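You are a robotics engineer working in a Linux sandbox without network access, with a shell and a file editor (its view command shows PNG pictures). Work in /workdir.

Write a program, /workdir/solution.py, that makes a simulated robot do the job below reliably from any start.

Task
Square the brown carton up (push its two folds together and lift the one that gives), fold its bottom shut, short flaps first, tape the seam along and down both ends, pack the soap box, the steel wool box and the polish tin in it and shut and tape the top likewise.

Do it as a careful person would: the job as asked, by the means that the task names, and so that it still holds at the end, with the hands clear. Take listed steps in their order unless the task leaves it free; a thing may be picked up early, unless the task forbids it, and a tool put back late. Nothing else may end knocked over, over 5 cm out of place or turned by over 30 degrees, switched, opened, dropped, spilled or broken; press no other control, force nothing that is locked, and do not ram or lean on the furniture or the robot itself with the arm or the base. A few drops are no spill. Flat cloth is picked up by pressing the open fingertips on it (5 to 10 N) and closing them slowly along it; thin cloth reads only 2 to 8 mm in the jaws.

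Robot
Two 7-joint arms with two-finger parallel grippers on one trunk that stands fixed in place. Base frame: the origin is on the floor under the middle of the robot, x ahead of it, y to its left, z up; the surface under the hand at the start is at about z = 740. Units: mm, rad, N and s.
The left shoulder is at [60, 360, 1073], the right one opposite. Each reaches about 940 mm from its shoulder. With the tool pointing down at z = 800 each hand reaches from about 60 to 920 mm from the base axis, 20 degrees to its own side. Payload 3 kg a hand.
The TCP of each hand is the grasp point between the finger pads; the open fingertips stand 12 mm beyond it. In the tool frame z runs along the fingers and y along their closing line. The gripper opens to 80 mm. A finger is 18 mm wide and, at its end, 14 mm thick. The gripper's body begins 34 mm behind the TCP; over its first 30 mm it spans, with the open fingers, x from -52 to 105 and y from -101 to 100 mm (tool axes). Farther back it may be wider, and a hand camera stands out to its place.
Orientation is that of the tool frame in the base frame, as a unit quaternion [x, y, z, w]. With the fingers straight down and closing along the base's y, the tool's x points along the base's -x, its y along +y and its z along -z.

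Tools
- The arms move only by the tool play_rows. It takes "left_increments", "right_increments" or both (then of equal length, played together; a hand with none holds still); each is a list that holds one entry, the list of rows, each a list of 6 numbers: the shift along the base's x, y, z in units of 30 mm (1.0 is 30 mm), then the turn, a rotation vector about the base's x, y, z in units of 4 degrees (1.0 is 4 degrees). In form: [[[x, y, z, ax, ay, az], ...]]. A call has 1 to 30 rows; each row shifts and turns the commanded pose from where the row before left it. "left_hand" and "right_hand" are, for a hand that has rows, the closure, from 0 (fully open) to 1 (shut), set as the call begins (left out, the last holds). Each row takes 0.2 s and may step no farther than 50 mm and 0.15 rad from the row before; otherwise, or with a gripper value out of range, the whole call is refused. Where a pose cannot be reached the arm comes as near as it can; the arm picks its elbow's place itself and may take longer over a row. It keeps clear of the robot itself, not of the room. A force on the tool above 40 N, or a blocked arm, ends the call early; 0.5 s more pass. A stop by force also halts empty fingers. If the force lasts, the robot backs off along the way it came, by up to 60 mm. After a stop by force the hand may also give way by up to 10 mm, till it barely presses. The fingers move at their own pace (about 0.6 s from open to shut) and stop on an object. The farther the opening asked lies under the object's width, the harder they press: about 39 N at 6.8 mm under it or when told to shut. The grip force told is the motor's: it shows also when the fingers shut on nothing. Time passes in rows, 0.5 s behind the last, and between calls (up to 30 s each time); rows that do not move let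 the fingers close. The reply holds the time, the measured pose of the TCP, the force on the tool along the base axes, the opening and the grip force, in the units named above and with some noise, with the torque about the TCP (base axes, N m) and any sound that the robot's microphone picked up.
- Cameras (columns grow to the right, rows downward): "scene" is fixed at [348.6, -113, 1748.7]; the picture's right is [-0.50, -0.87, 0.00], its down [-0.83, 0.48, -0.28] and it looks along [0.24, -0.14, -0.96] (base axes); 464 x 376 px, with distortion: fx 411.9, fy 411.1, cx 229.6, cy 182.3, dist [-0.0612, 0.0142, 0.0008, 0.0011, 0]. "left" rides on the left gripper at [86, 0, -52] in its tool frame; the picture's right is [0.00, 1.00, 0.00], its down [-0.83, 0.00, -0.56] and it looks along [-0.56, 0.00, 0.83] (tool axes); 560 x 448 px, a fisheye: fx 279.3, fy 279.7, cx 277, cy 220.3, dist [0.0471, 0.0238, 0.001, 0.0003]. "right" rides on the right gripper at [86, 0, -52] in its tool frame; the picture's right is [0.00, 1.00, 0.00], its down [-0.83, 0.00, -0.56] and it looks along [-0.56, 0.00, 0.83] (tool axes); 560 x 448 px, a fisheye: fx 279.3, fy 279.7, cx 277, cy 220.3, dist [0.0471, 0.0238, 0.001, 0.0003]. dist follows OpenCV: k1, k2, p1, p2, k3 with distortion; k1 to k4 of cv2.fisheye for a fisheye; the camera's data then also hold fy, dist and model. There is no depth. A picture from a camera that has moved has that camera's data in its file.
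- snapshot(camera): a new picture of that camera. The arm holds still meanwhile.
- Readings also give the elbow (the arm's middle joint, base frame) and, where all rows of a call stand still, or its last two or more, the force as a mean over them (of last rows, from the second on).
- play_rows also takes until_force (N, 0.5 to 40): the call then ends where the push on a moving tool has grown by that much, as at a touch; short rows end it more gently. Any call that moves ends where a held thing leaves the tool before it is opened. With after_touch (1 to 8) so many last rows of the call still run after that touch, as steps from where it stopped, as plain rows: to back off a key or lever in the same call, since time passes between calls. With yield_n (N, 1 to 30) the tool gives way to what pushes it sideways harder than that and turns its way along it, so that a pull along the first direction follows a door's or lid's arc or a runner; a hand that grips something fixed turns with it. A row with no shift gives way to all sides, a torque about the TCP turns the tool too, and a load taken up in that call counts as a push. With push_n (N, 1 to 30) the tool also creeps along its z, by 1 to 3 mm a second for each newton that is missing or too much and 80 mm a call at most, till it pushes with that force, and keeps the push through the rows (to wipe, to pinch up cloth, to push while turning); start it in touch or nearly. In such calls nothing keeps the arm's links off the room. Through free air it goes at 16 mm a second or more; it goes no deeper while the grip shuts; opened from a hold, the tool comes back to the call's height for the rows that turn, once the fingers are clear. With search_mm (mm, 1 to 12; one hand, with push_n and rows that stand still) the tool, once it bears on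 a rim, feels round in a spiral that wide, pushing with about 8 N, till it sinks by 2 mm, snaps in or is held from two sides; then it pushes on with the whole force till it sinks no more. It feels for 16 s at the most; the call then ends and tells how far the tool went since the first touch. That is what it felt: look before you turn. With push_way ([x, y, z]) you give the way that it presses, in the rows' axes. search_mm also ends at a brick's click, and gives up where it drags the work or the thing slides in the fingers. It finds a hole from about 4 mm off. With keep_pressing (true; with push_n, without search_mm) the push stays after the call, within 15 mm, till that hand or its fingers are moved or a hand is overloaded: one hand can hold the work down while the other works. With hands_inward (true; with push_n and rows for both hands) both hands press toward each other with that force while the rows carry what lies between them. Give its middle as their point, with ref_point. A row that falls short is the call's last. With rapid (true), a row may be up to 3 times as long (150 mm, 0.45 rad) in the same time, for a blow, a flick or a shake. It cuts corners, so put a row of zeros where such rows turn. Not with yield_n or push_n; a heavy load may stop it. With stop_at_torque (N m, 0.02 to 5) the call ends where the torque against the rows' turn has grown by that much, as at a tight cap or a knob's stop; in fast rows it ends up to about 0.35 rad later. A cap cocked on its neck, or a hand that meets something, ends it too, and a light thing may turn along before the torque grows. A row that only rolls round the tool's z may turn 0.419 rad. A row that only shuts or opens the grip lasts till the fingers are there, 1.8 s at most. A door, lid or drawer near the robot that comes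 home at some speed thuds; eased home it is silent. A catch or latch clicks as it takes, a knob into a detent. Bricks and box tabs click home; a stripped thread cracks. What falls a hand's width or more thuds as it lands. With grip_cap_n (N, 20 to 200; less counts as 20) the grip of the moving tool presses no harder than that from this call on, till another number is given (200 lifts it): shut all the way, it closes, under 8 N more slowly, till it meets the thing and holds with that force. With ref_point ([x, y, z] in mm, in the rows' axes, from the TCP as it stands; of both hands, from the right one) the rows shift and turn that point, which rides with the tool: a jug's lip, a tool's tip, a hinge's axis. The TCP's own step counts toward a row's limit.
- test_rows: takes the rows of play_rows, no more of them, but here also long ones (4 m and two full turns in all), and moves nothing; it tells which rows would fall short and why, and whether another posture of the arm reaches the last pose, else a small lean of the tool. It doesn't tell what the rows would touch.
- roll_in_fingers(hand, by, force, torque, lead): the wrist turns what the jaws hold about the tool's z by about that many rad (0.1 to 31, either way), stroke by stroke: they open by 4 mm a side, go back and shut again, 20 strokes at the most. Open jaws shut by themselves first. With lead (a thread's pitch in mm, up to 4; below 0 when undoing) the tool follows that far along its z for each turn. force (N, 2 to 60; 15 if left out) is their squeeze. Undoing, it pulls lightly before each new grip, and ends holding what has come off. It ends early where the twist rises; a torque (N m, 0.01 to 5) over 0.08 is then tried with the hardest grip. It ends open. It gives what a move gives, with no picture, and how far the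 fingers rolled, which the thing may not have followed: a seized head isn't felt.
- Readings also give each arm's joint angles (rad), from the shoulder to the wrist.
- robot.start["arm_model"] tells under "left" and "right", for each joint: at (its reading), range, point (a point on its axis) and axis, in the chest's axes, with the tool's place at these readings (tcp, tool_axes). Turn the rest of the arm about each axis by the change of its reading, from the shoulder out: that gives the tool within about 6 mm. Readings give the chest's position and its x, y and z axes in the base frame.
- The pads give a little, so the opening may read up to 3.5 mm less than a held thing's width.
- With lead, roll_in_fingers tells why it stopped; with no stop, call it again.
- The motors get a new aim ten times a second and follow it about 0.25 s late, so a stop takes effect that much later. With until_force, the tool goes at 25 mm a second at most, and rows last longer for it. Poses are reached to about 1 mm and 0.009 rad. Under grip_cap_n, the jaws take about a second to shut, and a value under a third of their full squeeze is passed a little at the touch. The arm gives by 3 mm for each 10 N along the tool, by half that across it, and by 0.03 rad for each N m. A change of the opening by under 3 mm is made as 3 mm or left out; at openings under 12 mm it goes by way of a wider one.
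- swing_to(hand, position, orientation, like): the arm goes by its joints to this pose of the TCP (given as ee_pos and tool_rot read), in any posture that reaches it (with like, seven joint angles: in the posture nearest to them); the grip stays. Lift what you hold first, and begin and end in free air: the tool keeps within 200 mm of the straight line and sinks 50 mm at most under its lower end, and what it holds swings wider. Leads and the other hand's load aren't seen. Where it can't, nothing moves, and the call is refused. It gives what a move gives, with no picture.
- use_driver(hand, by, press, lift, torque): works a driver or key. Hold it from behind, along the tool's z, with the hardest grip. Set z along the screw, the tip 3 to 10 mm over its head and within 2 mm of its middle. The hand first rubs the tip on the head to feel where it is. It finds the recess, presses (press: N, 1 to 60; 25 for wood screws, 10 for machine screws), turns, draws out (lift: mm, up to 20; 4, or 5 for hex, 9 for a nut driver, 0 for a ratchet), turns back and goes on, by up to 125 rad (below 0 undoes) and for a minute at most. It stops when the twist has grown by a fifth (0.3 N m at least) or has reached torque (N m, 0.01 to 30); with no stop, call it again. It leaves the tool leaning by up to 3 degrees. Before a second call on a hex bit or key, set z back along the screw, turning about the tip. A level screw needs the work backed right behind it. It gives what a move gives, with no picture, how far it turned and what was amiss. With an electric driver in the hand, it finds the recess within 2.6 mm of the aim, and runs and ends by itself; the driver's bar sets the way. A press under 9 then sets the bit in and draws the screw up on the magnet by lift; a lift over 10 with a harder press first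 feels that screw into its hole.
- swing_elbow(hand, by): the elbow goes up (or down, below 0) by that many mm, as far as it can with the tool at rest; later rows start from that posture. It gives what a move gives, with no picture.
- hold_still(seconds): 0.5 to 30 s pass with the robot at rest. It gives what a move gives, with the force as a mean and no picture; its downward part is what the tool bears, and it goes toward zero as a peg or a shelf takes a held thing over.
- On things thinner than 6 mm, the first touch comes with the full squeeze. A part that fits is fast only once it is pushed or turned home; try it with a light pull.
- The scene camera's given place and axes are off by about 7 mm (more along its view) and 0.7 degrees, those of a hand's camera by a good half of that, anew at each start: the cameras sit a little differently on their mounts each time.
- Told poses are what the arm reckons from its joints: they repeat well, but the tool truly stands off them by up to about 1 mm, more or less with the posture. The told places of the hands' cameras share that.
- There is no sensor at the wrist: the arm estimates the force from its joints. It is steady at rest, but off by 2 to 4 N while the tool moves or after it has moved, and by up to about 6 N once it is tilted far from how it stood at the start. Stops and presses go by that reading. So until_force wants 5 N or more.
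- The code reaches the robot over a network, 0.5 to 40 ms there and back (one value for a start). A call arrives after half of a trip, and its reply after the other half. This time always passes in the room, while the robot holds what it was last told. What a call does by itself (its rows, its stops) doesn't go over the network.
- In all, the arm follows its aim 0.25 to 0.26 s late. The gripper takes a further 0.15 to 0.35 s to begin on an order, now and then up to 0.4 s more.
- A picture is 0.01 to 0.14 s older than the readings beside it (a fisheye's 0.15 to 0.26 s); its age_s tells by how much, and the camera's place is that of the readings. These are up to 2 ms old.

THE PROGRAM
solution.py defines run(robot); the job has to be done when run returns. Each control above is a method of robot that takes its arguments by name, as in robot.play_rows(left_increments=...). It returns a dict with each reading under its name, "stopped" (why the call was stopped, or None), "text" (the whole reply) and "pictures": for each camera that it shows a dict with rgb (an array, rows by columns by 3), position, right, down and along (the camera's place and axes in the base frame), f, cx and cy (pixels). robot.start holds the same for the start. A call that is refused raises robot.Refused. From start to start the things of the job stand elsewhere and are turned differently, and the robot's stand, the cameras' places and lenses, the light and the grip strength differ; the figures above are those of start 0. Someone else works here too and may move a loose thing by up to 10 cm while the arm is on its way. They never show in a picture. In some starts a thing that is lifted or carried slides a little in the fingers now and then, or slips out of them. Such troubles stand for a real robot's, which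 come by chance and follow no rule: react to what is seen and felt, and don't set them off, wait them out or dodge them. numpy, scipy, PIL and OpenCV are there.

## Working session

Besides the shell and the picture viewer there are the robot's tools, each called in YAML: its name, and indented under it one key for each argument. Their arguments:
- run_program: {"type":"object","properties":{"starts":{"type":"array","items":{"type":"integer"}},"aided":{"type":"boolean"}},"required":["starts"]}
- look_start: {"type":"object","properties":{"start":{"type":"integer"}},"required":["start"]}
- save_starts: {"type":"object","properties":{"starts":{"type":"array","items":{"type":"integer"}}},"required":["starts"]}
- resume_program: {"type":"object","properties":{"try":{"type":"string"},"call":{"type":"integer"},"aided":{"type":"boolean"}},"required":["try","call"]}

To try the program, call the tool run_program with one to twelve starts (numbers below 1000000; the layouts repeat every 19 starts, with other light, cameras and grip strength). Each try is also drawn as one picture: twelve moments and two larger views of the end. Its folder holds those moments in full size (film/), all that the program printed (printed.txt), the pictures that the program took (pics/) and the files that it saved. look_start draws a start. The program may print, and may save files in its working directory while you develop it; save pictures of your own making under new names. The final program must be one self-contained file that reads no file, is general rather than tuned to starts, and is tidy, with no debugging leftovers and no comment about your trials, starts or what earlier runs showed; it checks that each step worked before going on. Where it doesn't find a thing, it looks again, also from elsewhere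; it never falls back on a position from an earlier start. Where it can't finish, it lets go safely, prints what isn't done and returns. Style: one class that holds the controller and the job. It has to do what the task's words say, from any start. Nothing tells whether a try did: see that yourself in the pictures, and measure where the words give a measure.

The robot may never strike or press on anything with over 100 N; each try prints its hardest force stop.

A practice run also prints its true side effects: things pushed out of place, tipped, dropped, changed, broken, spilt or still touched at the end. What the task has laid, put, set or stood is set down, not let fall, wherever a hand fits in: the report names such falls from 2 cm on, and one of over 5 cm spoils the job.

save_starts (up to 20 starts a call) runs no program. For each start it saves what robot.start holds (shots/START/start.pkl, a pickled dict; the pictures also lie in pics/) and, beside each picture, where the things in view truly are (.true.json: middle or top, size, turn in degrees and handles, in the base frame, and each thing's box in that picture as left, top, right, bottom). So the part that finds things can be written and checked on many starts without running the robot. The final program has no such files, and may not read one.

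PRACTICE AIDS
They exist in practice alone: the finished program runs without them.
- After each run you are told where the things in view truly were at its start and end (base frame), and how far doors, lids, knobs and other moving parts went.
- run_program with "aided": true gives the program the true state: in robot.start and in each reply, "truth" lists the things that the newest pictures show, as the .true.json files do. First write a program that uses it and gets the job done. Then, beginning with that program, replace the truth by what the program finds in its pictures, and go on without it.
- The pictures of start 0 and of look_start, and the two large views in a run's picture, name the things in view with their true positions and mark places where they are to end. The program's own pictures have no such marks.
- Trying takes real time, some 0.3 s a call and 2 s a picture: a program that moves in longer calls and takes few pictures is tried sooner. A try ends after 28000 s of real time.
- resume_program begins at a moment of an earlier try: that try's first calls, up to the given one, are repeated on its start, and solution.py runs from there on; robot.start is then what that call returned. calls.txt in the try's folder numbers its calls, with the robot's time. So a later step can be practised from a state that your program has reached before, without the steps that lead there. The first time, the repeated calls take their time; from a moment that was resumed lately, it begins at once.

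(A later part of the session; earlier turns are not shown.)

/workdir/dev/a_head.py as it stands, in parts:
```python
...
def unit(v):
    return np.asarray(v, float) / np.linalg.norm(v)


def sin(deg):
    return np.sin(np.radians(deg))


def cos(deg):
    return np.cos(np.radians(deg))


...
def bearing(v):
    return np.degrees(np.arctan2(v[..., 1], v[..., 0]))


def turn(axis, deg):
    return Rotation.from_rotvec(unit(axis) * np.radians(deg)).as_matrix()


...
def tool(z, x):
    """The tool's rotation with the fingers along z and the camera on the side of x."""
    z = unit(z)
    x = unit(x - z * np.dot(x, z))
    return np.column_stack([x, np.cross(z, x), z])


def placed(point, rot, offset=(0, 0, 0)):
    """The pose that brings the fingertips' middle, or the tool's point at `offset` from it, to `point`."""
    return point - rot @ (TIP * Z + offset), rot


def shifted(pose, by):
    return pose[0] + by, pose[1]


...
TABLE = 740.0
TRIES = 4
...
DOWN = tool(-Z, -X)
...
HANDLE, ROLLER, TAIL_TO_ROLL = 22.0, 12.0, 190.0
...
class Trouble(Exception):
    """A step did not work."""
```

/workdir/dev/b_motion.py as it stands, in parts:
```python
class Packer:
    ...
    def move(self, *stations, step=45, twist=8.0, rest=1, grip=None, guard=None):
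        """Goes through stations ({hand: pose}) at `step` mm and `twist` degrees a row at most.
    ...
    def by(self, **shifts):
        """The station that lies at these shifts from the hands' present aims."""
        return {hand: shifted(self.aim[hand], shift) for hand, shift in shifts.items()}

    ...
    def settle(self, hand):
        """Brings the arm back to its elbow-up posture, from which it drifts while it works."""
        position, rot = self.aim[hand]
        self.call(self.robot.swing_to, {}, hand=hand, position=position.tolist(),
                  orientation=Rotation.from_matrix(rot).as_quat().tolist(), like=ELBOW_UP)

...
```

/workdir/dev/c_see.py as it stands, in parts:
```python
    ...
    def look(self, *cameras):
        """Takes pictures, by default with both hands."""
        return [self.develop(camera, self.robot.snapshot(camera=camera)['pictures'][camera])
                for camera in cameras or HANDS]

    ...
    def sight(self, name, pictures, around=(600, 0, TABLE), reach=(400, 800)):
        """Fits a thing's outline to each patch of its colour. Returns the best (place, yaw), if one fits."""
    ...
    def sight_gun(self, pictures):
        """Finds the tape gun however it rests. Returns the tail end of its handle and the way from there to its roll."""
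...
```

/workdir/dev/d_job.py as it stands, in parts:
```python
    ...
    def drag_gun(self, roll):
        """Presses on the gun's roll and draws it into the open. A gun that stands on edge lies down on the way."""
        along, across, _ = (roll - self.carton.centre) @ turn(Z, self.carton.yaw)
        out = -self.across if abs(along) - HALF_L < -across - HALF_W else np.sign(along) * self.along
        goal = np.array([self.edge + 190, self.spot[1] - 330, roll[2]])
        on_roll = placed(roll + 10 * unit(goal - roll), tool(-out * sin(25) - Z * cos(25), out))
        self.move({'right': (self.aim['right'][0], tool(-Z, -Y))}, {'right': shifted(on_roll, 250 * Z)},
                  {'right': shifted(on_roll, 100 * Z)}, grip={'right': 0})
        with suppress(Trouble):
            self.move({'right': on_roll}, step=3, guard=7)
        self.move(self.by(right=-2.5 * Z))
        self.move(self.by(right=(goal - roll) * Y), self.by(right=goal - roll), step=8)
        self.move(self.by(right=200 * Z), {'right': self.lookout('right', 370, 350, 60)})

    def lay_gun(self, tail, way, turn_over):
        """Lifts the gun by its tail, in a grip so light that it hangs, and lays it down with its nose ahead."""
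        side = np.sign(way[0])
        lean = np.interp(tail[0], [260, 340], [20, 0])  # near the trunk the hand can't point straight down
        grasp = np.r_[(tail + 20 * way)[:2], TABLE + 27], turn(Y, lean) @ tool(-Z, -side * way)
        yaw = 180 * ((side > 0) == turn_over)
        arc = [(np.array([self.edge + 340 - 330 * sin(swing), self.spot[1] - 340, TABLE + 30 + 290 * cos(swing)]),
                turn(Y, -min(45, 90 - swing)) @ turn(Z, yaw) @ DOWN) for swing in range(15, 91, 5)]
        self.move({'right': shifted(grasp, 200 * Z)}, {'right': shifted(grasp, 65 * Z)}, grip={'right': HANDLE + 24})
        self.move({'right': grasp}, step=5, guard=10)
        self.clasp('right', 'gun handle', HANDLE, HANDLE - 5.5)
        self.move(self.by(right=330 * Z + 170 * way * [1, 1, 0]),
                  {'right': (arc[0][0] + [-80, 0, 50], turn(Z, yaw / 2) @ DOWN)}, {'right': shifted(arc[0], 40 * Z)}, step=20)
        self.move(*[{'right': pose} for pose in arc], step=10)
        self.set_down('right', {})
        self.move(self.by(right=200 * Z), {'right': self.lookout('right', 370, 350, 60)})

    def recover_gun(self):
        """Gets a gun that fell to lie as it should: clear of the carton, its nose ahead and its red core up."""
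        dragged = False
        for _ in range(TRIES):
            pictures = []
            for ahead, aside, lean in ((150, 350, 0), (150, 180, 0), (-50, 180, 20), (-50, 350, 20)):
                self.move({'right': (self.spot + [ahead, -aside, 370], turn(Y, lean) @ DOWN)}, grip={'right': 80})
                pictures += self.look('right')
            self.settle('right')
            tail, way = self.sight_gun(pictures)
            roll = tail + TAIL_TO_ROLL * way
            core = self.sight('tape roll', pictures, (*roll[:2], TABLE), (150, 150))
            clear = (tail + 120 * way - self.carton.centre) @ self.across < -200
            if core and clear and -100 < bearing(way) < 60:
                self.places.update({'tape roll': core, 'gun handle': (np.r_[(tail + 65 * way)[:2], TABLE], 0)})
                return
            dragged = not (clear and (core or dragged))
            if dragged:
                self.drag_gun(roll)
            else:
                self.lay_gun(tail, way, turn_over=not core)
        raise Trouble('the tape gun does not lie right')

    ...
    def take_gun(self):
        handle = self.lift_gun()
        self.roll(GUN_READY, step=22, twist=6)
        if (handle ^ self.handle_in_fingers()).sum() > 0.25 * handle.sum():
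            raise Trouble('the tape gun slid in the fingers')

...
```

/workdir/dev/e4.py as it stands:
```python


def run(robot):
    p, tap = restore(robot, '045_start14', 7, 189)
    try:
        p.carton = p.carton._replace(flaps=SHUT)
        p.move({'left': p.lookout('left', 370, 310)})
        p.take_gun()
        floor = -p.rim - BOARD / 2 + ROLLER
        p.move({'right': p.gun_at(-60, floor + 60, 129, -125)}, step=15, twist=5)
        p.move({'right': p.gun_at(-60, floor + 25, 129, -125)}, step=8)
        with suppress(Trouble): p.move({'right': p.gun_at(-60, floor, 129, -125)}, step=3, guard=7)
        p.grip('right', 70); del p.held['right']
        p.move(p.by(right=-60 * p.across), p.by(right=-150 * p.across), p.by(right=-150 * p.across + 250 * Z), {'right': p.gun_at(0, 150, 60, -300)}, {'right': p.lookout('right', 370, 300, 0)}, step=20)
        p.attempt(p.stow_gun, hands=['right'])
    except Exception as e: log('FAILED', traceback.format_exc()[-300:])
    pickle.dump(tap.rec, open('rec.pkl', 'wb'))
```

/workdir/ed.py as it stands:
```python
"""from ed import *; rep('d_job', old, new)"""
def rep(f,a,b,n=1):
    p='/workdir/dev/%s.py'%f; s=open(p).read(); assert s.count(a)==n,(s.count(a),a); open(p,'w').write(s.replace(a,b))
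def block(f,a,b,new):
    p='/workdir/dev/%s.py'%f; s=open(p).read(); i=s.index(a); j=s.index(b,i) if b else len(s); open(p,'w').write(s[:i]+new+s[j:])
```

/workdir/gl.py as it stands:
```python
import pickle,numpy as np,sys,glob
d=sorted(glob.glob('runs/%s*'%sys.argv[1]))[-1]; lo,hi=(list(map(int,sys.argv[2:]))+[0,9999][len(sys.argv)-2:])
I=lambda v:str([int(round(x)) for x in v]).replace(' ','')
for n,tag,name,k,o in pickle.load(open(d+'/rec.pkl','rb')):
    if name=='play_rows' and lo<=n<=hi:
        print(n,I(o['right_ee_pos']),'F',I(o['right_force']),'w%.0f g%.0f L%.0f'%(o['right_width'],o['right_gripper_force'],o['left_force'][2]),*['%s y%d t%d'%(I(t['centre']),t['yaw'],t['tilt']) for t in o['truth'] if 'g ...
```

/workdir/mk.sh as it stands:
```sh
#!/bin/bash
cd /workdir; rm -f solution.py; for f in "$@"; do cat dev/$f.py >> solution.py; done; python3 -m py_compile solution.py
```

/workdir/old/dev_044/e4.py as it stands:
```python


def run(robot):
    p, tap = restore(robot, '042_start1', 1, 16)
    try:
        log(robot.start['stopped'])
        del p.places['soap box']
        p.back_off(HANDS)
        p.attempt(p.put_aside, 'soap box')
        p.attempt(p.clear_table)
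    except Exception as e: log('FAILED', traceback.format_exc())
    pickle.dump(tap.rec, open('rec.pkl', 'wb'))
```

```bash
cd /workdir && python3 - <<'E'
from ed import *
rep('d_job',"tool(-out * sin(25) - Z * cos(25), out))","tool(-out * sin(32) - Z * cos(32), out))")
E
./mk.sh $(cat parts) y_dev e3 e4
```

```text
(no output)
```

resume_program:
  try: "045_start14"
  call: 189
  aided: true

```text
start 14: the program ran to its end; ended at 386 s after 10 calls; force stops 0; side effects: none; picture: runs/054_start14/film.png
truly, at the start (base frame, mm): brown carton middle [560.0, -55.0, 742.0], turned -90.0 degrees; soap box middle [726.0, 125.0, 757.0], turned 179.0 degrees; brown carton inside top [515.0, -55.0, 818.0], turned -90.0 degrees; steel wool box middle [590.0, 234.0, 760.0], turned -121.0 degrees; polish tin middle [598.0, 101.0, 756.0], turned -130.0 degrees; brown carton back top flap middle [649.0, -205.0, 751.0], turned to 0.0 degrees (shut 90.0, open 0.0); brown carton back wall middle [560.0, -205.0, 751.0], turned to 178.0 degrees (shut 90.0, open 0.0); brown carton back bottom flap middle [471.0, -205.0, 751.0], turned to 0.0 degrees (shut 90.0, open 0.0); brown carton front top flap middle [649.0, -55.0, 742.0], turned to 0.0 degrees (shut 90.0, open 0.0); brown carton left top flap middle [645.0, -20.0, 748.0], turned to 0.0 degrees (shut 90.0, open 0.0); brown carton left wall middle [560.0, -20.0, 748.0], turned to 2.0 degrees (shut 90.0, open 0.0); brown carton front bottom flap middle [471.0, -55.0, 742.0], turned to 0.0 degrees (shut 90.0, open 0.0); carton leaflet middle [889.0, -130.0, 873.0], turned -90.0 degrees; brown carton left bottom flap middle [475.0, -20.0, 748.0], turned to 0.0 degrees (shut 90.0, open 0.0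); red tape gun middle [624.0, -436.0, 769.0], turned 10.0 degrees; orange cloth middle [813.0, 330.0, 766.0], its own corners [[887.0, 293.0, 743.0], [803.0, 378.0, 743.0], [715.0, 385.0, 743.0], [812.0, 206.0, 743.0]], 28% lying open
truly, at the end (base frame, mm): brown carton middle [493.0, 85.0, 866.0], turned -164.0 degrees; soap box middle [576.0, 362.0, 757.0], turned 179.0 degrees; brown carton inside top [514.0, 11.0, 911.0], turned -164.0 degrees; steel wool box middle [459.0, 478.0, 760.0], turned -1.0 degrees; polish tin middle [452.0, 358.0, 756.0], turned -85.0 degrees; red tape gun middle [513.0, -499.0, 769.0], turned 15.0 degrees; brown carton front bottom flap middle [503.0, 48.0, 917.0], turned to 90.3 degrees (shut 90.0, open 0.0); brown carton back wall middle [534.0, -63.0, 866.0], turned to 90.5 degrees (shut 90.0, open 0.0); brown carton back top flap middle [534.0, -63.0, 778.0], turned to 0.6 degrees (shut 90.0, open 0.0); brown carton left bottom flap middle [584.0, 32.0, 913.0], turned to 90.0 degrees (shut 90.0, open 0.0); brown carton right bottom flap middle [443.0, -10.0, 913.0], turned to 90.1 degrees (shut 90.0, open 0.0); brown carton back bottom flap middle [524.0, -26.0, 917.0], turned to 90.2 degrees (shut 90.0, open 0.0); brown carton front top flap middle [493.0, 85.0, 778.0], turned to 0.5 degrees (shut 90.0, open 0.0); brown carton right wall middle [406.0, -20.0, 866.0], turned to 89.5 degrees (shut 90.0, open 0.0); brown carton left wall middle [621.0, 42.0, 866.0], turned to 89.5 degrees (shut 90.0, open 0.0); brown carton right top flap middle [406.0, -20.0, 782.0], turned to 0.0 degrees (shut 90.0, open 0.0)
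truly, parts that move: brown carton back top flap turns from 90 (shut) to 0 (open) degrees: 0 at the start, 0 to 0.6 on the way, 0.6 at the end; brown carton back wall turns from 90 (shut) to 0 (open) degrees: 178 at the start, 90.5 to 178 on the way, 90.5 at the end; brown carton back bottom flap turns from 90 (shut) to 0 (open) degrees: 0 at the start, 0 to 90.2 on the way, 90.2 at the end; brown carton front top flap turns from 90 (shut) to 0 (open) degrees: 0 at the start, 0 to 0.5 on the way, 0.5 at the end; brown carton left top flap turns from 90 (shut) to 0 (open) degrees: 0 at the start, 0 to 0 on the way, 0 at the end; brown carton left wall turns from 90 (shut) to 0 (open) degrees: 2 at the start, 2 to 89.5 on the way, 89.5 at the end; brown carton front bottom flap turns from 90 (shut) to 0 (open) degrees: 0 at the start, 0 to 90.3 on the way, 90.3 at the end; brown carton left bottom flap turns from 90 (shut) to 0 (open) degrees: 0 at the start, 0 to 90 on the way, 90 at the end
```

```bash
cd /workdir && tail -3 runs/054_start14/log.txt | cut -c1-200; sed -i "s/        p.take_gun()/        p.attempt(p.take_gun, hands=['right'])/" dev/e4.py; ./mk.sh $(cat parts) y_dev e3 e4
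```

```text
    raise Trouble(self.readings['stopped'] or 'a pose was out of reach')
<run_path>.Trouble: stopped in row 7 (right hand): the held thing left the tool; the commanded pose is now the measured one
```

resume_program:
  try: "045_start14"
  call: 189
  aided: true

```text
start 14: the program ran to its end; ended at 665 s after 173 calls; force stops 1, the hardest at 40 N; side effects: none; picture: runs/055_start14/film.png
truly, at the start (base frame, mm): brown carton middle [560.0, -55.0, 742.0], turned -90.0 degrees; soap box middle [726.0, 125.0, 757.0], turned 179.0 degrees; brown carton inside top [515.0, -55.0, 818.0], turned -90.0 degrees; steel wool box middle [590.0, 234.0, 760.0], turned -121.0 degrees; polish tin middle [598.0, 101.0, 756.0], turned -130.0 degrees; brown carton back top flap middle [649.0, -205.0, 751.0], turned to 0.0 degrees (shut 90.0, open 0.0); brown carton back wall middle [560.0, -205.0, 751.0], turned to 178.0 degrees (shut 90.0, open 0.0); brown carton back bottom flap middle [471.0, -205.0, 751.0], turned to 0.0 degrees (shut 90.0, open 0.0); brown carton front top flap middle [649.0, -55.0, 742.0], turned to 0.0 degrees (shut 90.0, open 0.0); brown carton left top flap middle [645.0, -20.0, 748.0], turned to 0.0 degrees (shut 90.0, open 0.0); brown carton left wall middle [560.0, -20.0, 748.0], turned to 2.0 degrees (shut 90.0, open 0.0); brown carton front bottom flap middle [471.0, -55.0, 742.0], turned to 0.0 degrees (shut 90.0, open 0.0); carton leaflet middle [889.0, -130.0, 873.0], turned -90.0 degrees; brown carton left bottom flap middle [475.0, -20.0, 748.0], turned to 0.0 degrees (shut 90.0, open 0.0); red tape gun middle [624.0, -436.0, 769.0], turned 10.0 degrees; orange cloth middle [813.0, 330.0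, 766.0], its own corners [[887.0, 293.0, 743.0], [803.0, 378.0, 743.0], [715.0, 385.0, 743.0], [812.0, 206.0, 743.0]], 28% lying open
truly, at the end (base frame, mm): brown carton middle [493.0, 85.0, 866.0], turned -164.0 degrees; soap box middle [576.0, 362.0, 757.0], turned 179.0 degrees; brown carton inside top [514.0, 11.0, 911.0], turned -164.0 degrees; steel wool box middle [459.0, 478.0, 760.0], turned -1.0 degrees; polish tin middle [452.0, 358.0, 756.0], turned -85.0 degrees; brown carton front bottom flap middle [503.0, 48.0, 917.0], turned to 90.3 degrees (shut 90.0, open 0.0); brown carton back bottom flap middle [524.0, -26.0, 917.0], turned to 90.2 degrees (shut 90.0, open 0.0); brown carton right bottom flap middle [443.0, -10.0, 913.0], turned to 90.1 degrees (shut 90.0, open 0.0); red tape gun middle [613.0, -279.0, 789.0], turned -167.0 degrees; brown carton back wall middle [534.0, -63.0, 866.0], turned to 90.5 degrees (shut 90.0, open 0.0); brown carton right wall middle [406.0, -20.0, 866.0], turned to 89.5 degrees (shut 90.0, open 0.0); brown carton left bottom flap middle [584.0, 32.0, 913.0], turned to 90.0 degrees (shut 90.0, open 0.0); brown carton front top flap middle [493.0, 85.0, 778.0], turned to 0.5 degrees (shut 90.0, open 0.0); brown carton left wall middle [621.0, 42.0, 866.0], turned to 89.5 degrees (shut 90.0, open 0.0); brown carton back top flap middle [534.0, -63.0, 778.0], turned to 0.6 degrees (shut 90.0, open 0.0); brown carton right top flap middle [406.0, -20.0, 782.0], turned to 0.0 degrees (shut 90.0, open 0.0)
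truly, parts that move: brown carton back top flap turns from 90 (shut) to 0 (open) degrees: 0 at the start, 0 to 0.6 on the way, 0.6 at the end; brown carton back wall turns from 90 (shut) to 0 (open) degrees: 178 at the start, 90.5 to 178 on the way, 90.5 at the end; brown carton back bottom flap turns from 90 (shut) to 0 (open) degrees: 0 at the start, 0 to 90.2 on the way, 90.2 at the end; brown carton front top flap turns from 90 (shut) to 0 (open) degrees: 0 at the start, 0 to 0.5 on the way, 0.5 at the end; brown carton left top flap turns from 90 (shut) to 0 (open) degrees: 0 at the start, 0 to 0 on the way, -0 at the end; brown carton left wall turns from 90 (shut) to 0 (open) degrees: 2 at the start, 2 to 89.5 on the way, 89.5 at the end; brown carton front bottom flap turns from 90 (shut) to 0 (open) degrees: 0 at the start, 0 to 90.3 on the way, 90.3 at the end; brown carton left bottom flap turns from 90 (shut) to 0 (open) degrees: 0 at the start, 0 to 90 on the way, 90 at the end
```

```bash
cd /workdir && cut -c1-160 runs/055_start14/log.txt | grep -v "^seal" | head -30; python3 gl.py 055_start14 204 400 | grep -v ",11[01][0-9]\] F" | head -50 | cut -c1-100
```

```text
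   found tape roll [ 658.4 -416.6] 165 err [-1.2  3.2] -0.0
   found gun handle [ 542.4 -467.7] 12 err [1.5 1.8] -0.1
   handle 41385 changed 0.118 end row 370
   handle 50506 changed 0.258 end row 414
TROUBLE the tape gun slid in the fingers
   note: stopped in row 30 (right hand): the force on the tool changed by as much as was asked; the commanded pose now lies on the row's line, as far along as t
   found tape roll [ 668.1 -414.4] 15 err [-1.5  2.3] 0.0
   found gun handle [ 553.5 -466.1] 12 err [2.7 0.4] 0.5
   handle 41703 changed 0.305 end row 369
   handle 44799 changed 0.116 end row 377
   gun [686.8 -65.7 958.8] [-50. -13. -86.] true [613.0, -90.0, 827.0] [[660.0, -76.0, 908.0]] -163.0 90
   note: stopped in row 17 (right hand): the force on the tool changed by as much as was asked; the commanded pose now lies on the row's line, as far along as t
   gun [ 656.6 -267.9  945.8] [-46. -33. -83.] true [584.0, -314.0, 827.0] [[626.0, -288.0, 908.0]] -148.0 90
   note: stopped in row 9 (right hand): the force on the tool passed its limit at 40 N (the readings are from after the stop); the commanded pose is now the mea
TROUBLE stopped in row 9 (right hand): the force on the tool passed its limit at 40 N (the readings are from after the stop); the commanded pose is now the meas
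   gun [ 651.3 -271.4  945.9] [-49. -33. -80.] true [578.0, -317.0, 827.0] [[620.0, -291.0, 908.0]] -148.0 90
   note: stopped in row 17 (right hand): the force on the tool changed by as much as was asked; the commanded pose now lies on the row's line, as far along as t
   gun [ 652.9 -259.5  945.8] [-49. -33. -81.] true [579.0, -305.0, 827.0] [[621.0, -279.0, 908.0]] -148.0 90
   note: stopped in row 3 (right hand): the force on the tool changed by as much as was asked; the commanded pose now lies on the row's line, as far along as th
TROUBLE stopped in row 3 (right hand): the force on the tool changed by as much as was asked; the commanded pose now lies on the row's line, as far along as the
   gun [ 736.2 -208.1  753.1] [-85. -48.  23.] true [602.0, -286.0, 789.0] [[683.0, -238.0, 772.0]] -149.0 90
   note: stopped in row 17 (right hand): the force on the tool changed by as much as was asked; the commanded pose now lies on the row's line, as far along as t
   gun [ 754.2 -249.6  757.4] [-94. -28.  20.] true [607.0, -289.0, 789.0] [[698.0, -268.0, 772.0]] -167.0 90
TROUBLE the gun handle is not in the fingers
   gun [ 754.5 -250.6  755.5] [-94. -25.  21.] true [606.0, -288.0, 789.0] [[697.0, -265.0, 772.0]] -166.0 90
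   note: stopped in row 17 (right hand): the force on the tool changed by as much as was asked; the commanded pose now lies on the row's line, as far along as t
   gun [ 760.8 -242.4  760.1] [-95. -25.  19.] true [613.0, -279.0, 789.0] [[704.0, -259.0, 772.0]] -167.0 90
TROUBLE the gun handle is not in the fingers
FAILED .py", line 939, in lay_gun
    self.clasp('right', 'gun handle', HANDLE, HANDLE - 5.5)
204 [562,-121,1144] F [0,-4,4] w22 g43 L0 [583,-96,1106] y56 t101   
205 [565,-130,1168] F [1,-3,3] w22 g43 L1 [586,-105,1131] y56 t101   
206 [565,-130,1168] F [1,-3,3] w22 g43 L1 [587,-105,1131] y56 t101   
207 [565,-130,1289] F [0,-3,3] w22 g43 L0 [586,-105,1251] y56 t101   
208 [538,-428,898] F [-2,1,-3] w22 g43 L1 [561,-406,860] y12 t42   
209 [631,-450,898] F [-2,1,-4] w22 g43 L0 [653,-428,861] y12 t42   
210 [594,-458,779] F [-2,1,-2] w22 g43 L1 [634,-432,770] y12 t2 d): the force on the tool change  
211 [594,-458,780] F [-2,0,0] w48 g0 L1 [634,-432,769] y12 t0   
212 [594,-458,819] F [-2,0,-1] w48 g0 L2 [634,-432,769] y12 t0   
213 [565,-459,949] F [0,0,-1] w48 g0 L1 [634,-432,769] y12 t0   
216 [562,-458,939] F [-1,0,1] w80 g0 L0 [634,-432,769] y12 t0   
219 [604,-455,833] F [-2,-1,3] w46 g0 L0 [634,-432,769] y12 t0   
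220 [604,-456,770] F [0,1,2] w46 g0 L-0 [634,-432,769] y12 t0   
221 [603,-456,770] F [0,2,4] w22 g43 L-0 [634,-431,769] y13 t0   
223 [641,-447,899] F [-2,2,-4] w22 g43 L-0 [667,-424,881] y14 t30   
224 [538,-290,899] F [-2,0,-5] w22 g43 L2 [563,-265,881] y16 t30   
225 [562,-120,1144] F [-1,-3,4] w22 g43 L2 [586,-114,1112] y15 t90   
227 [623,-87,930] F [0,-4,4] w22 g43 L-0 [614,-90,890] y-163 t90   
228 [623,-86,895] F [0,-3,4] w22 g43 L-0 [614,-90,855] y-163 t90   
229 [623,-87,870] F [0,-3,8] w22 g43 L-0 [614,-90,830] y-163 t90   
230 [623,-86,870] F [0,-4,7] w70 g0 L-0 [613,-90,827] y-163 t90   
231 [566,-280,1215] F [1,-2,8] w70 g0 L1   
242 [592,-106,906] F [0,-2,3] w0 g33 L-0 [613,-90,827] y-162 t90   
243 [593,-106,862] F [0,-2,6] w0 g33 L-1 [613,-89,827] y-161 t90 d): the force on the tool change  
244 [593,-106,862] F [-1,-2,11] w0 g33 L-1 [613,-89,827] y-161 t90   
245 [586,-336,862] F [2,-2,8] w0 g33 L-0 [600,-313,827] y-145 t90   
246 [570,-336,862] F [1,-2,8] w0 g33 L-1 [585,-314,827] y-148 t90   
257 [648,-275,927] F [0,0,3] w46 g0 L1 [579,-317,827] y-148 t90 ): the force on the tool passed   
259 [648,-275,927] F [-1,0,2] w46 g0 L2 [579,-317,827] y-148 t90   
260 [648,-275,927] F [-1,0,1] w66 g0 L2 [579,-317,827] y-148 t90   
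261 [647,-275,961] F [-1,0,2] w66 g0 L2 [578,-317,827] y-148 t90   
262 [647,-274,1070] F [-1,-1,0] w66 g0 L1 [578,-317,827] y-148 t90   
274 [565,-333,903] F [0,-3,5] w0 g34 L-1 [578,-317,827] y-148 t90   
275 [565,-333,863] F [0,-3,4] w0 g33 L0 [580,-316,827] y-148 t90 d): the force on the tool change  
276 [566,-333,863] F [-2,-2,11] w0 g33 L0 [581,-316,827] y-148 t90   
277 [576,-316,864] F [-1,0,15] w0 g34 L0 [589,-300,826] y-149 t91   
288 [643,-267,831] F [-1,-1,0] w46 g0 L-0 [603,-287,789] y-150 t90   
289 [643,-267,826] F [1,0,2] w46 g0 L0 [603,-287,789] y-150 t90 ): the force on the tool changed  
291 [643,-267,826] F [1,0,2] w46 g0 L0 [603,-287,789] y-150 t90   
292 [643,-267,826] F [1,0,2] w66 g0 L0 [602,-286,789] y-149 t90   
293 [643,-267,861] F [-1,-1,0] w66 g0 L0 [602,-286,789] y-149 t90   
294 [643,-266,1070] F [-1,1,1] w66 g0 L-1 [602,-286,789] y-149 t90   
306 [573,-315,906] F [-1,-2,5] w0 g33 L2 [602,-286,789] y-149 t90   
307 [574,-315,863] F [-1,-4,4] w0 g33 L3 [601,-296,789] y-165 t90 d): the force on the tool change  
308 [574,-315,863] F [-3,-3,12] w0 g33 L3 [601,-296,789] y-165 t90   
309 [568,-336,864] F [1,-2,14] w0 g34 L4 [599,-307,797] y-163 t100   
320 [736,-256,831] F [-2,-1,1] w46 g0 L-0 [607,-289,789] y-167 t90   
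321 [736,-255,767] F [1,-1,2] w46 g0 L-0 [607,-289,789] y-167 t90   
322 [736,-255,767] F [1,-1,2] w35 g44 L-0 [606,-288,789] y-166 t90   
324 [736,-255,767] F [1,0,2] w35 g43 L-0 [606,-288,789] y-166 t90   
```

```bash
cd /workdir && python3 - <<'E'
from ed import *
rep('d_job','''"""Presses on the gun's roll and draws it into the open. A gun that stands on edge lies down on the way."""''','''"""Presses on the gun's roll and draws it into the open."""''')
rep('d_job',"    def lay_gun(",'''    def tip_gun(self, roll, way):
        """Strokes across the top of the roll, as it is if the gun stands on edge, so that the gun lies down."""
        side = unit(np.cross(way, Z))
        top = placed(np.r_[roll[:2], TABLE + 90], tool(np.cross(way, side) - Z, -np.sign(way[0]) * way))
        self.move(*[{'right': shifted(top, up * Z - 62 * side)} for up in (220, 100)], grip={'right': 0})
        self.move(*[{'right': shifted(top, up * Z + over * side)} for over, up in ((-62, 0), (-42, 0), (45, 28))], step=5, guard=10)
        self.move(self.by(right=150 * Z))

    def lay_gun(''')
block('d_job',"        dragged = False","        raise Trouble('the tape gun does not lie right')",'''        lying = False
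        for _ in range(TRIES):
            pictures = []
            for ahead, aside, lean in ((150, 350, 0), (150, 180, 0), (-50, 180, 20), (-50, 350, 20)):
                self.move({'right': (self.spot + [ahead, -aside, 370], turn(Y, lean) @ DOWN)}, grip={'right': 80})
                pictures += self.look('right')
            self.settle('right')
            tail, way = self.sight_gun(pictures)
            roll = tail + TAIL_TO_ROLL * way
            core = self.sight('tape roll', pictures, (*roll[:2], TABLE), (150, 150))
            if (tail + 120 * way - self.carton.centre) @ self.across > -200:
                self.drag_gun(roll)
            elif core and -100 < bearing(way) < 60:
                self.places.update({'tape roll': core, 'gun handle': (np.r_[(tail + 65 * way)[:2], TABLE], 0)})
                return
            elif core or lying and abs(way[2]) < 0.4:
                self.lay_gun(tail, way, turn_over=not core)
            else:
                self.tip_gun(roll, way)
                lying = True
''')
rep('d_job',"> 0.25 * handle.sum()","> 0.21 * handle.sum()")
E
./mk.sh $(cat parts) y_dev e3 e4
```

```text
(no output)
```

resume_program:
  try: "045_start14"
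  call: 189
  aided: true

```text
start 14: the program ran to its end; ended at 623 s after 136 calls; force stops 0; side effects: none; picture: runs/056_start14/film.png
truly, at the start (base frame, mm): brown carton middle [560.0, -55.0, 742.0], turned -90.0 degrees; soap box middle [726.0, 125.0, 757.0], turned 179.0 degrees; brown carton inside top [515.0, -55.0, 818.0], turned -90.0 degrees; steel wool box middle [590.0, 234.0, 760.0], turned -121.0 degrees; polish tin middle [598.0, 101.0, 756.0], turned -130.0 degrees; brown carton back top flap middle [649.0, -205.0, 751.0], turned to 0.0 degrees (shut 90.0, open 0.0); brown carton back wall middle [560.0, -205.0, 751.0], turned to 178.0 degrees (shut 90.0, open 0.0); brown carton back bottom flap middle [471.0, -205.0, 751.0], turned to 0.0 degrees (shut 90.0, open 0.0); brown carton front top flap middle [649.0, -55.0, 742.0], turned to 0.0 degrees (shut 90.0, open 0.0); brown carton left top flap middle [645.0, -20.0, 748.0], turned to 0.0 degrees (shut 90.0, open 0.0); brown carton left wall middle [560.0, -20.0, 748.0], turned to 2.0 degrees (shut 90.0, open 0.0); brown carton front bottom flap middle [471.0, -55.0, 742.0], turned to 0.0 degrees (shut 90.0, open 0.0); carton leaflet middle [889.0, -130.0, 873.0], turned -90.0 degrees; brown carton left bottom flap middle [475.0, -20.0, 748.0], turned to 0.0 degrees (shut 90.0, open 0.0); red tape gun middle [624.0, -436.0, 769.0], turned 10.0 degrees; orange cloth middle [813.0, 330.0, 766.0], its own corners [[887.0, 293.0, 743.0], [803.0, 378.0, 743.0], [715.0, 385.0, 743.0], [812.0, 206.0, 743.0]], 28% lying open
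truly, at the end (base frame, mm): brown carton middle [486.0, 92.0, 866.0], turned -161.0 degrees; soap box middle [576.0, 362.0, 757.0], turned 179.0 degrees; brown carton inside top [511.0, 20.0, 911.0], turned -161.0 degrees; steel wool box middle [459.0, 478.0, 760.0], turned -1.0 degrees; polish tin middle [452.0, 358.0, 756.0], turned -85.0 degrees; red tape gun middle [622.0, -434.0, 769.0], turned 12.0 degrees; brown carton front bottom flap middle [498.0, 56.0, 917.0], turned to 90.3 degrees (shut 90.0, open 0.0); brown carton left bottom flap middle [580.0, 44.0, 913.0], turned to 90.0 degrees (shut 90.0, open 0.0); brown carton right bottom flap middle [441.0, -5.0, 913.0], turned to 90.0 degrees (shut 90.0, open 0.0); brown carton back bottom flap middle [523.0, -17.0, 917.0], turned to 90.2 degrees (shut 90.0, open 0.0); brown carton left wall middle [616.0, 56.0, 866.0], turned to 89.5 degrees (shut 90.0, open 0.0); brown carton front top flap middle [486.0, 92.0, 778.0], turned to 0.6 degrees (shut 90.0, open 0.0); brown carton back wall middle [535.0, -53.0, 866.0], turned to 90.5 degrees (shut 90.0, open 0.0); brown carton right wall middle [405.0, -17.0, 866.0], turned to 89.5 degrees (shut 90.0, open 0.0); brown carton back top flap middle [535.0, -53.0, 778.0], turned to 0.6 degrees (shut 90.0, open 0.0)
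truly, parts that move: brown carton back top flap turns from 90 (shut) to 0 (open) degrees: 0 at the start, 0 to 0.6 on the way, 0.6 at the end; brown carton back wall turns from 90 (shut) to 0 (open) degrees: 178 at the start, 90.5 to 178 on the way, 90.5 at the end; brown carton back bottom flap turns from 90 (shut) to 0 (open) degrees: 0 at the start, 0 to 90.2 on the way, 90.2 at the end; brown carton front top flap turns from 90 (shut) to 0 (open) degrees: 0 at the start, 0 to 0.6 on the way, 0.6 at the end; brown carton left top flap turns from 90 (shut) to 0 (open) degrees: 0 at the start, 0 to 0 on the way, -0 at the end; brown carton left wall turns from 90 (shut) to 0 (open) degrees: 2 at the start, 2 to 89.5 on the way, 89.5 at the end; brown carton front bottom flap turns from 90 (shut) to 0 (open) degrees: 0 at the start, 0 to 90.3 on the way, 90.3 at the end; brown carton left bottom flap turns from 90 (shut) to 0 (open) degrees: 0 at the start, 0 to 90 on the way, 90 at the end
```

```bash
cd /workdir && cut -c1-130 runs/056_start14/log.txt | grep -v "^seal\|note" | head -30; python3 gl.py 056_start14 204 400 | grep -v ",11[01][0-9]\] F" | head -40 | cut -c1-80
```

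```text
   found tape roll [ 658.4 -416.6] 165 err [-1.2  3.2] -0.0
   found gun handle [ 542.4 -467.7] 12 err [1.5 1.8] -0.1
   handle 41730 changed 0.113 end row 370
TROUBLE stopped in row 14 (right hand): the held thing left the tool; the commanded pose is now the measured one
   gun [ 394.1 -387.1  768.4] [93. 36.  0.] true [530.0, -318.0, 769.0] [[450.0, -369.0, 769.0]] 22.0 0
   found tape roll [ 560.4 -295.2] 15 err [-2.   1.7] -0.0
   found gun handle [ 455.7 -364.8] 22 err [1.6 1.6] -0.1
   handle 39092 changed 0.081 end row 369
   handle 44365 changed 0.129 end row 400
   gun [672.1 -71.5 960.8] [-48. -13. -87.] true [613.0, -90.0, 827.0] [[660.0, -76.0, 908.0]] -163.0 90
   gun [ 671.1 -292.   959.9] [-49. -13. -86.] true [599.0, -315.0, 827.0] [[646.0, -301.0, 908.0]] -163.0 90
   gun [622.6 -40.4 785.4] [-51. -86.  -9.] true [561.0, -180.0, 769.0] [[597.0, -91.0, 769.0]] -123.0 0
   gun [ 669.6 -157.4  779.6] [-53. -84.  -4.] true [603.0, -297.0, 769.0] [[638.0, -208.0, 769.0]] -123.0 0
TROUBLE the tape gun does not lie right
   gun [ 376.  -329.8  766.6] [100.  -0.   1.] true [527.0, -315.0, 769.0] [[434.0, -332.0, 769.0]] 0.0 0
   found tape roll [ 563.3 -304.1] 15 err [-1.7  3.4] 0.0
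   found gun handle [ 440.2 -331. ] 0 err [1.7 0.5] 0.4
   handle 40400 changed 0.108 end row 372
   found tape roll [ 656.7 -416.2] 15 err [-0.9  2.6] 0.0
204 [543,-289,1070] F [-2,0,-1] w20 g0 L1 [530,-318,769] y22 t0   
216 [473,-345,939] F [-1,0,2] w80 g0 L0 [530,-318,769] y22 t0   
219 [503,-346,834] F [-2,-1,1] w46 g0 L-1 [530,-318,769] y22 t0   
220 [503,-346,770] F [0,-1,2] w46 g0 L-1 [530,-318,769] y22 t0   
221 [503,-346,770] F [-1,-1,2] w22 g43 L-1 [530,-317,769] y22 t0   
223 [539,-331,899] F [-2,0,-7] w22 g43 L0 [561,-303,881] y23 t29   
224 [538,-290,899] F [-1,1,-5] w22 g43 L1 [563,-265,881] y16 t30   
225 [561,-120,1144] F [0,-2,5] w22 g43 L-0 [586,-114,1112] y15 t90   
227 [622,-86,929] F [0,-4,4] w22 g43 L0 [614,-89,889] y-163 t90   
228 [623,-86,894] F [0,-2,4] w22 g43 L0 [613,-90,855] y-163 t90   
229 [622,-87,870] F [1,-2,8] w22 g43 L0 [613,-90,831] y-163 t90   
230 [622,-87,869] F [0,-3,10] w70 g0 L0 [613,-90,827] y-163 t90   
231 [566,-280,1215] F [1,-3,8] w70 g0 L1 [613,-90,827] y-163 t90   
242 [582,-112,906] F [0,-2,4] w0 g32 L1 [613,-90,827] y-163 t90   
243 [582,-112,862] F [0,-2,5] w0 g33 L-1 [612,-90,827] y-163 t90 d): the force o
244 [582,-112,862] F [0,-1,11] w0 g33 L-1 [612,-90,827] y-163 t90   
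245 [570,-336,862] F [1,-1,10] w0 g33 L-2 [600,-315,827] y-163 t90   
246 [570,-336,862] F [1,-1,9] w0 g33 L-1 [600,-315,827] y-163 t90   
257 [588,-378,940] F [-2,-1,2] w0 g33 L2 [599,-315,827] y-163 t90   
258 [578,-336,847] F [-1,-3,2] w0 g33 L1 [596,-295,829] y-163 t85   
259 [562,-275,868] F [-1,-2,0] w0 g34 L2 [561,-180,769] y-123 t0   
260 [562,-275,1018] F [-1,-2,3] w0 g33 L1 [561,-180,769] y-123 t0   
270 [531,-218,879] F [0,-3,4] w0 g33 L1 [561,-180,769] y-123 t0   
271 [531,-219,814] F [0,-1,4] w0 g33 L1 [561,-180,769] y-123 t0 d): the force on
272 [531,-219,814] F [-3,-1,12] w0 g32 L1 [561,-180,769] y-122 t0   
273 [573,-336,814] F [-4,-1,13] w0 g33 L-0 [603,-297,769] y-123 t0   
284 [659,-174,832] F [-1,-1,1] w46 g0 L0 [603,-297,769] y-123 t0   
285 [659,-175,767] F [-2,-1,1] w46 g0 L0 [603,-297,769] y-123 t0   
286 [659,-175,767] F [-2,-1,1] w22 g30 L0 [603,-296,769] y-122 t0   
287 [589,-330,1095] F [0,2,-4] w22 g30 L1 [661,-362,983] y-36 t59   
288 [633,-331,1090] F [-1,-1,-3] w22 g29 L1 [713,-315,979] y-1 t54   
289 [443,-332,933] F [-3,-2,3] w22 g30 L1 [553,-315,850] y0 t37   
290 [389,-331,775] F [-2,0,1] w22 g29 L0 [528,-314,772] y0 t1   
291 [389,-331,774] F [-2,0,1] w22 g29 L0 [528,-314,772] y0 t1   
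292 [387,-331,770] F [-1,0,2] w42 g0 L0 [527,-315,769] y0 t0   
293 [388,-331,810] F [0,0,0] w42 g0 L1 [527,-315,769] y0 t0   
298 [426,-341,1145] F [-1,-2,1] w62 g0 L2 [527,-315,769] y0 t0   
299 [426,-341,1145] F [-1,-2,1] w62 g0 L2 [527,-315,769] y0 t0   
311 [463,-330,939] F [-1,-2,2] w80 g0 L0 [527,-315,769] y0 t0   
314 [492,-331,834] F [-1,1,1] w46 g0 L1 [527,-315,769] y0 t0   
```

```bash
cd /workdir; ./rs - 0 99
```

```text
(no output)
```

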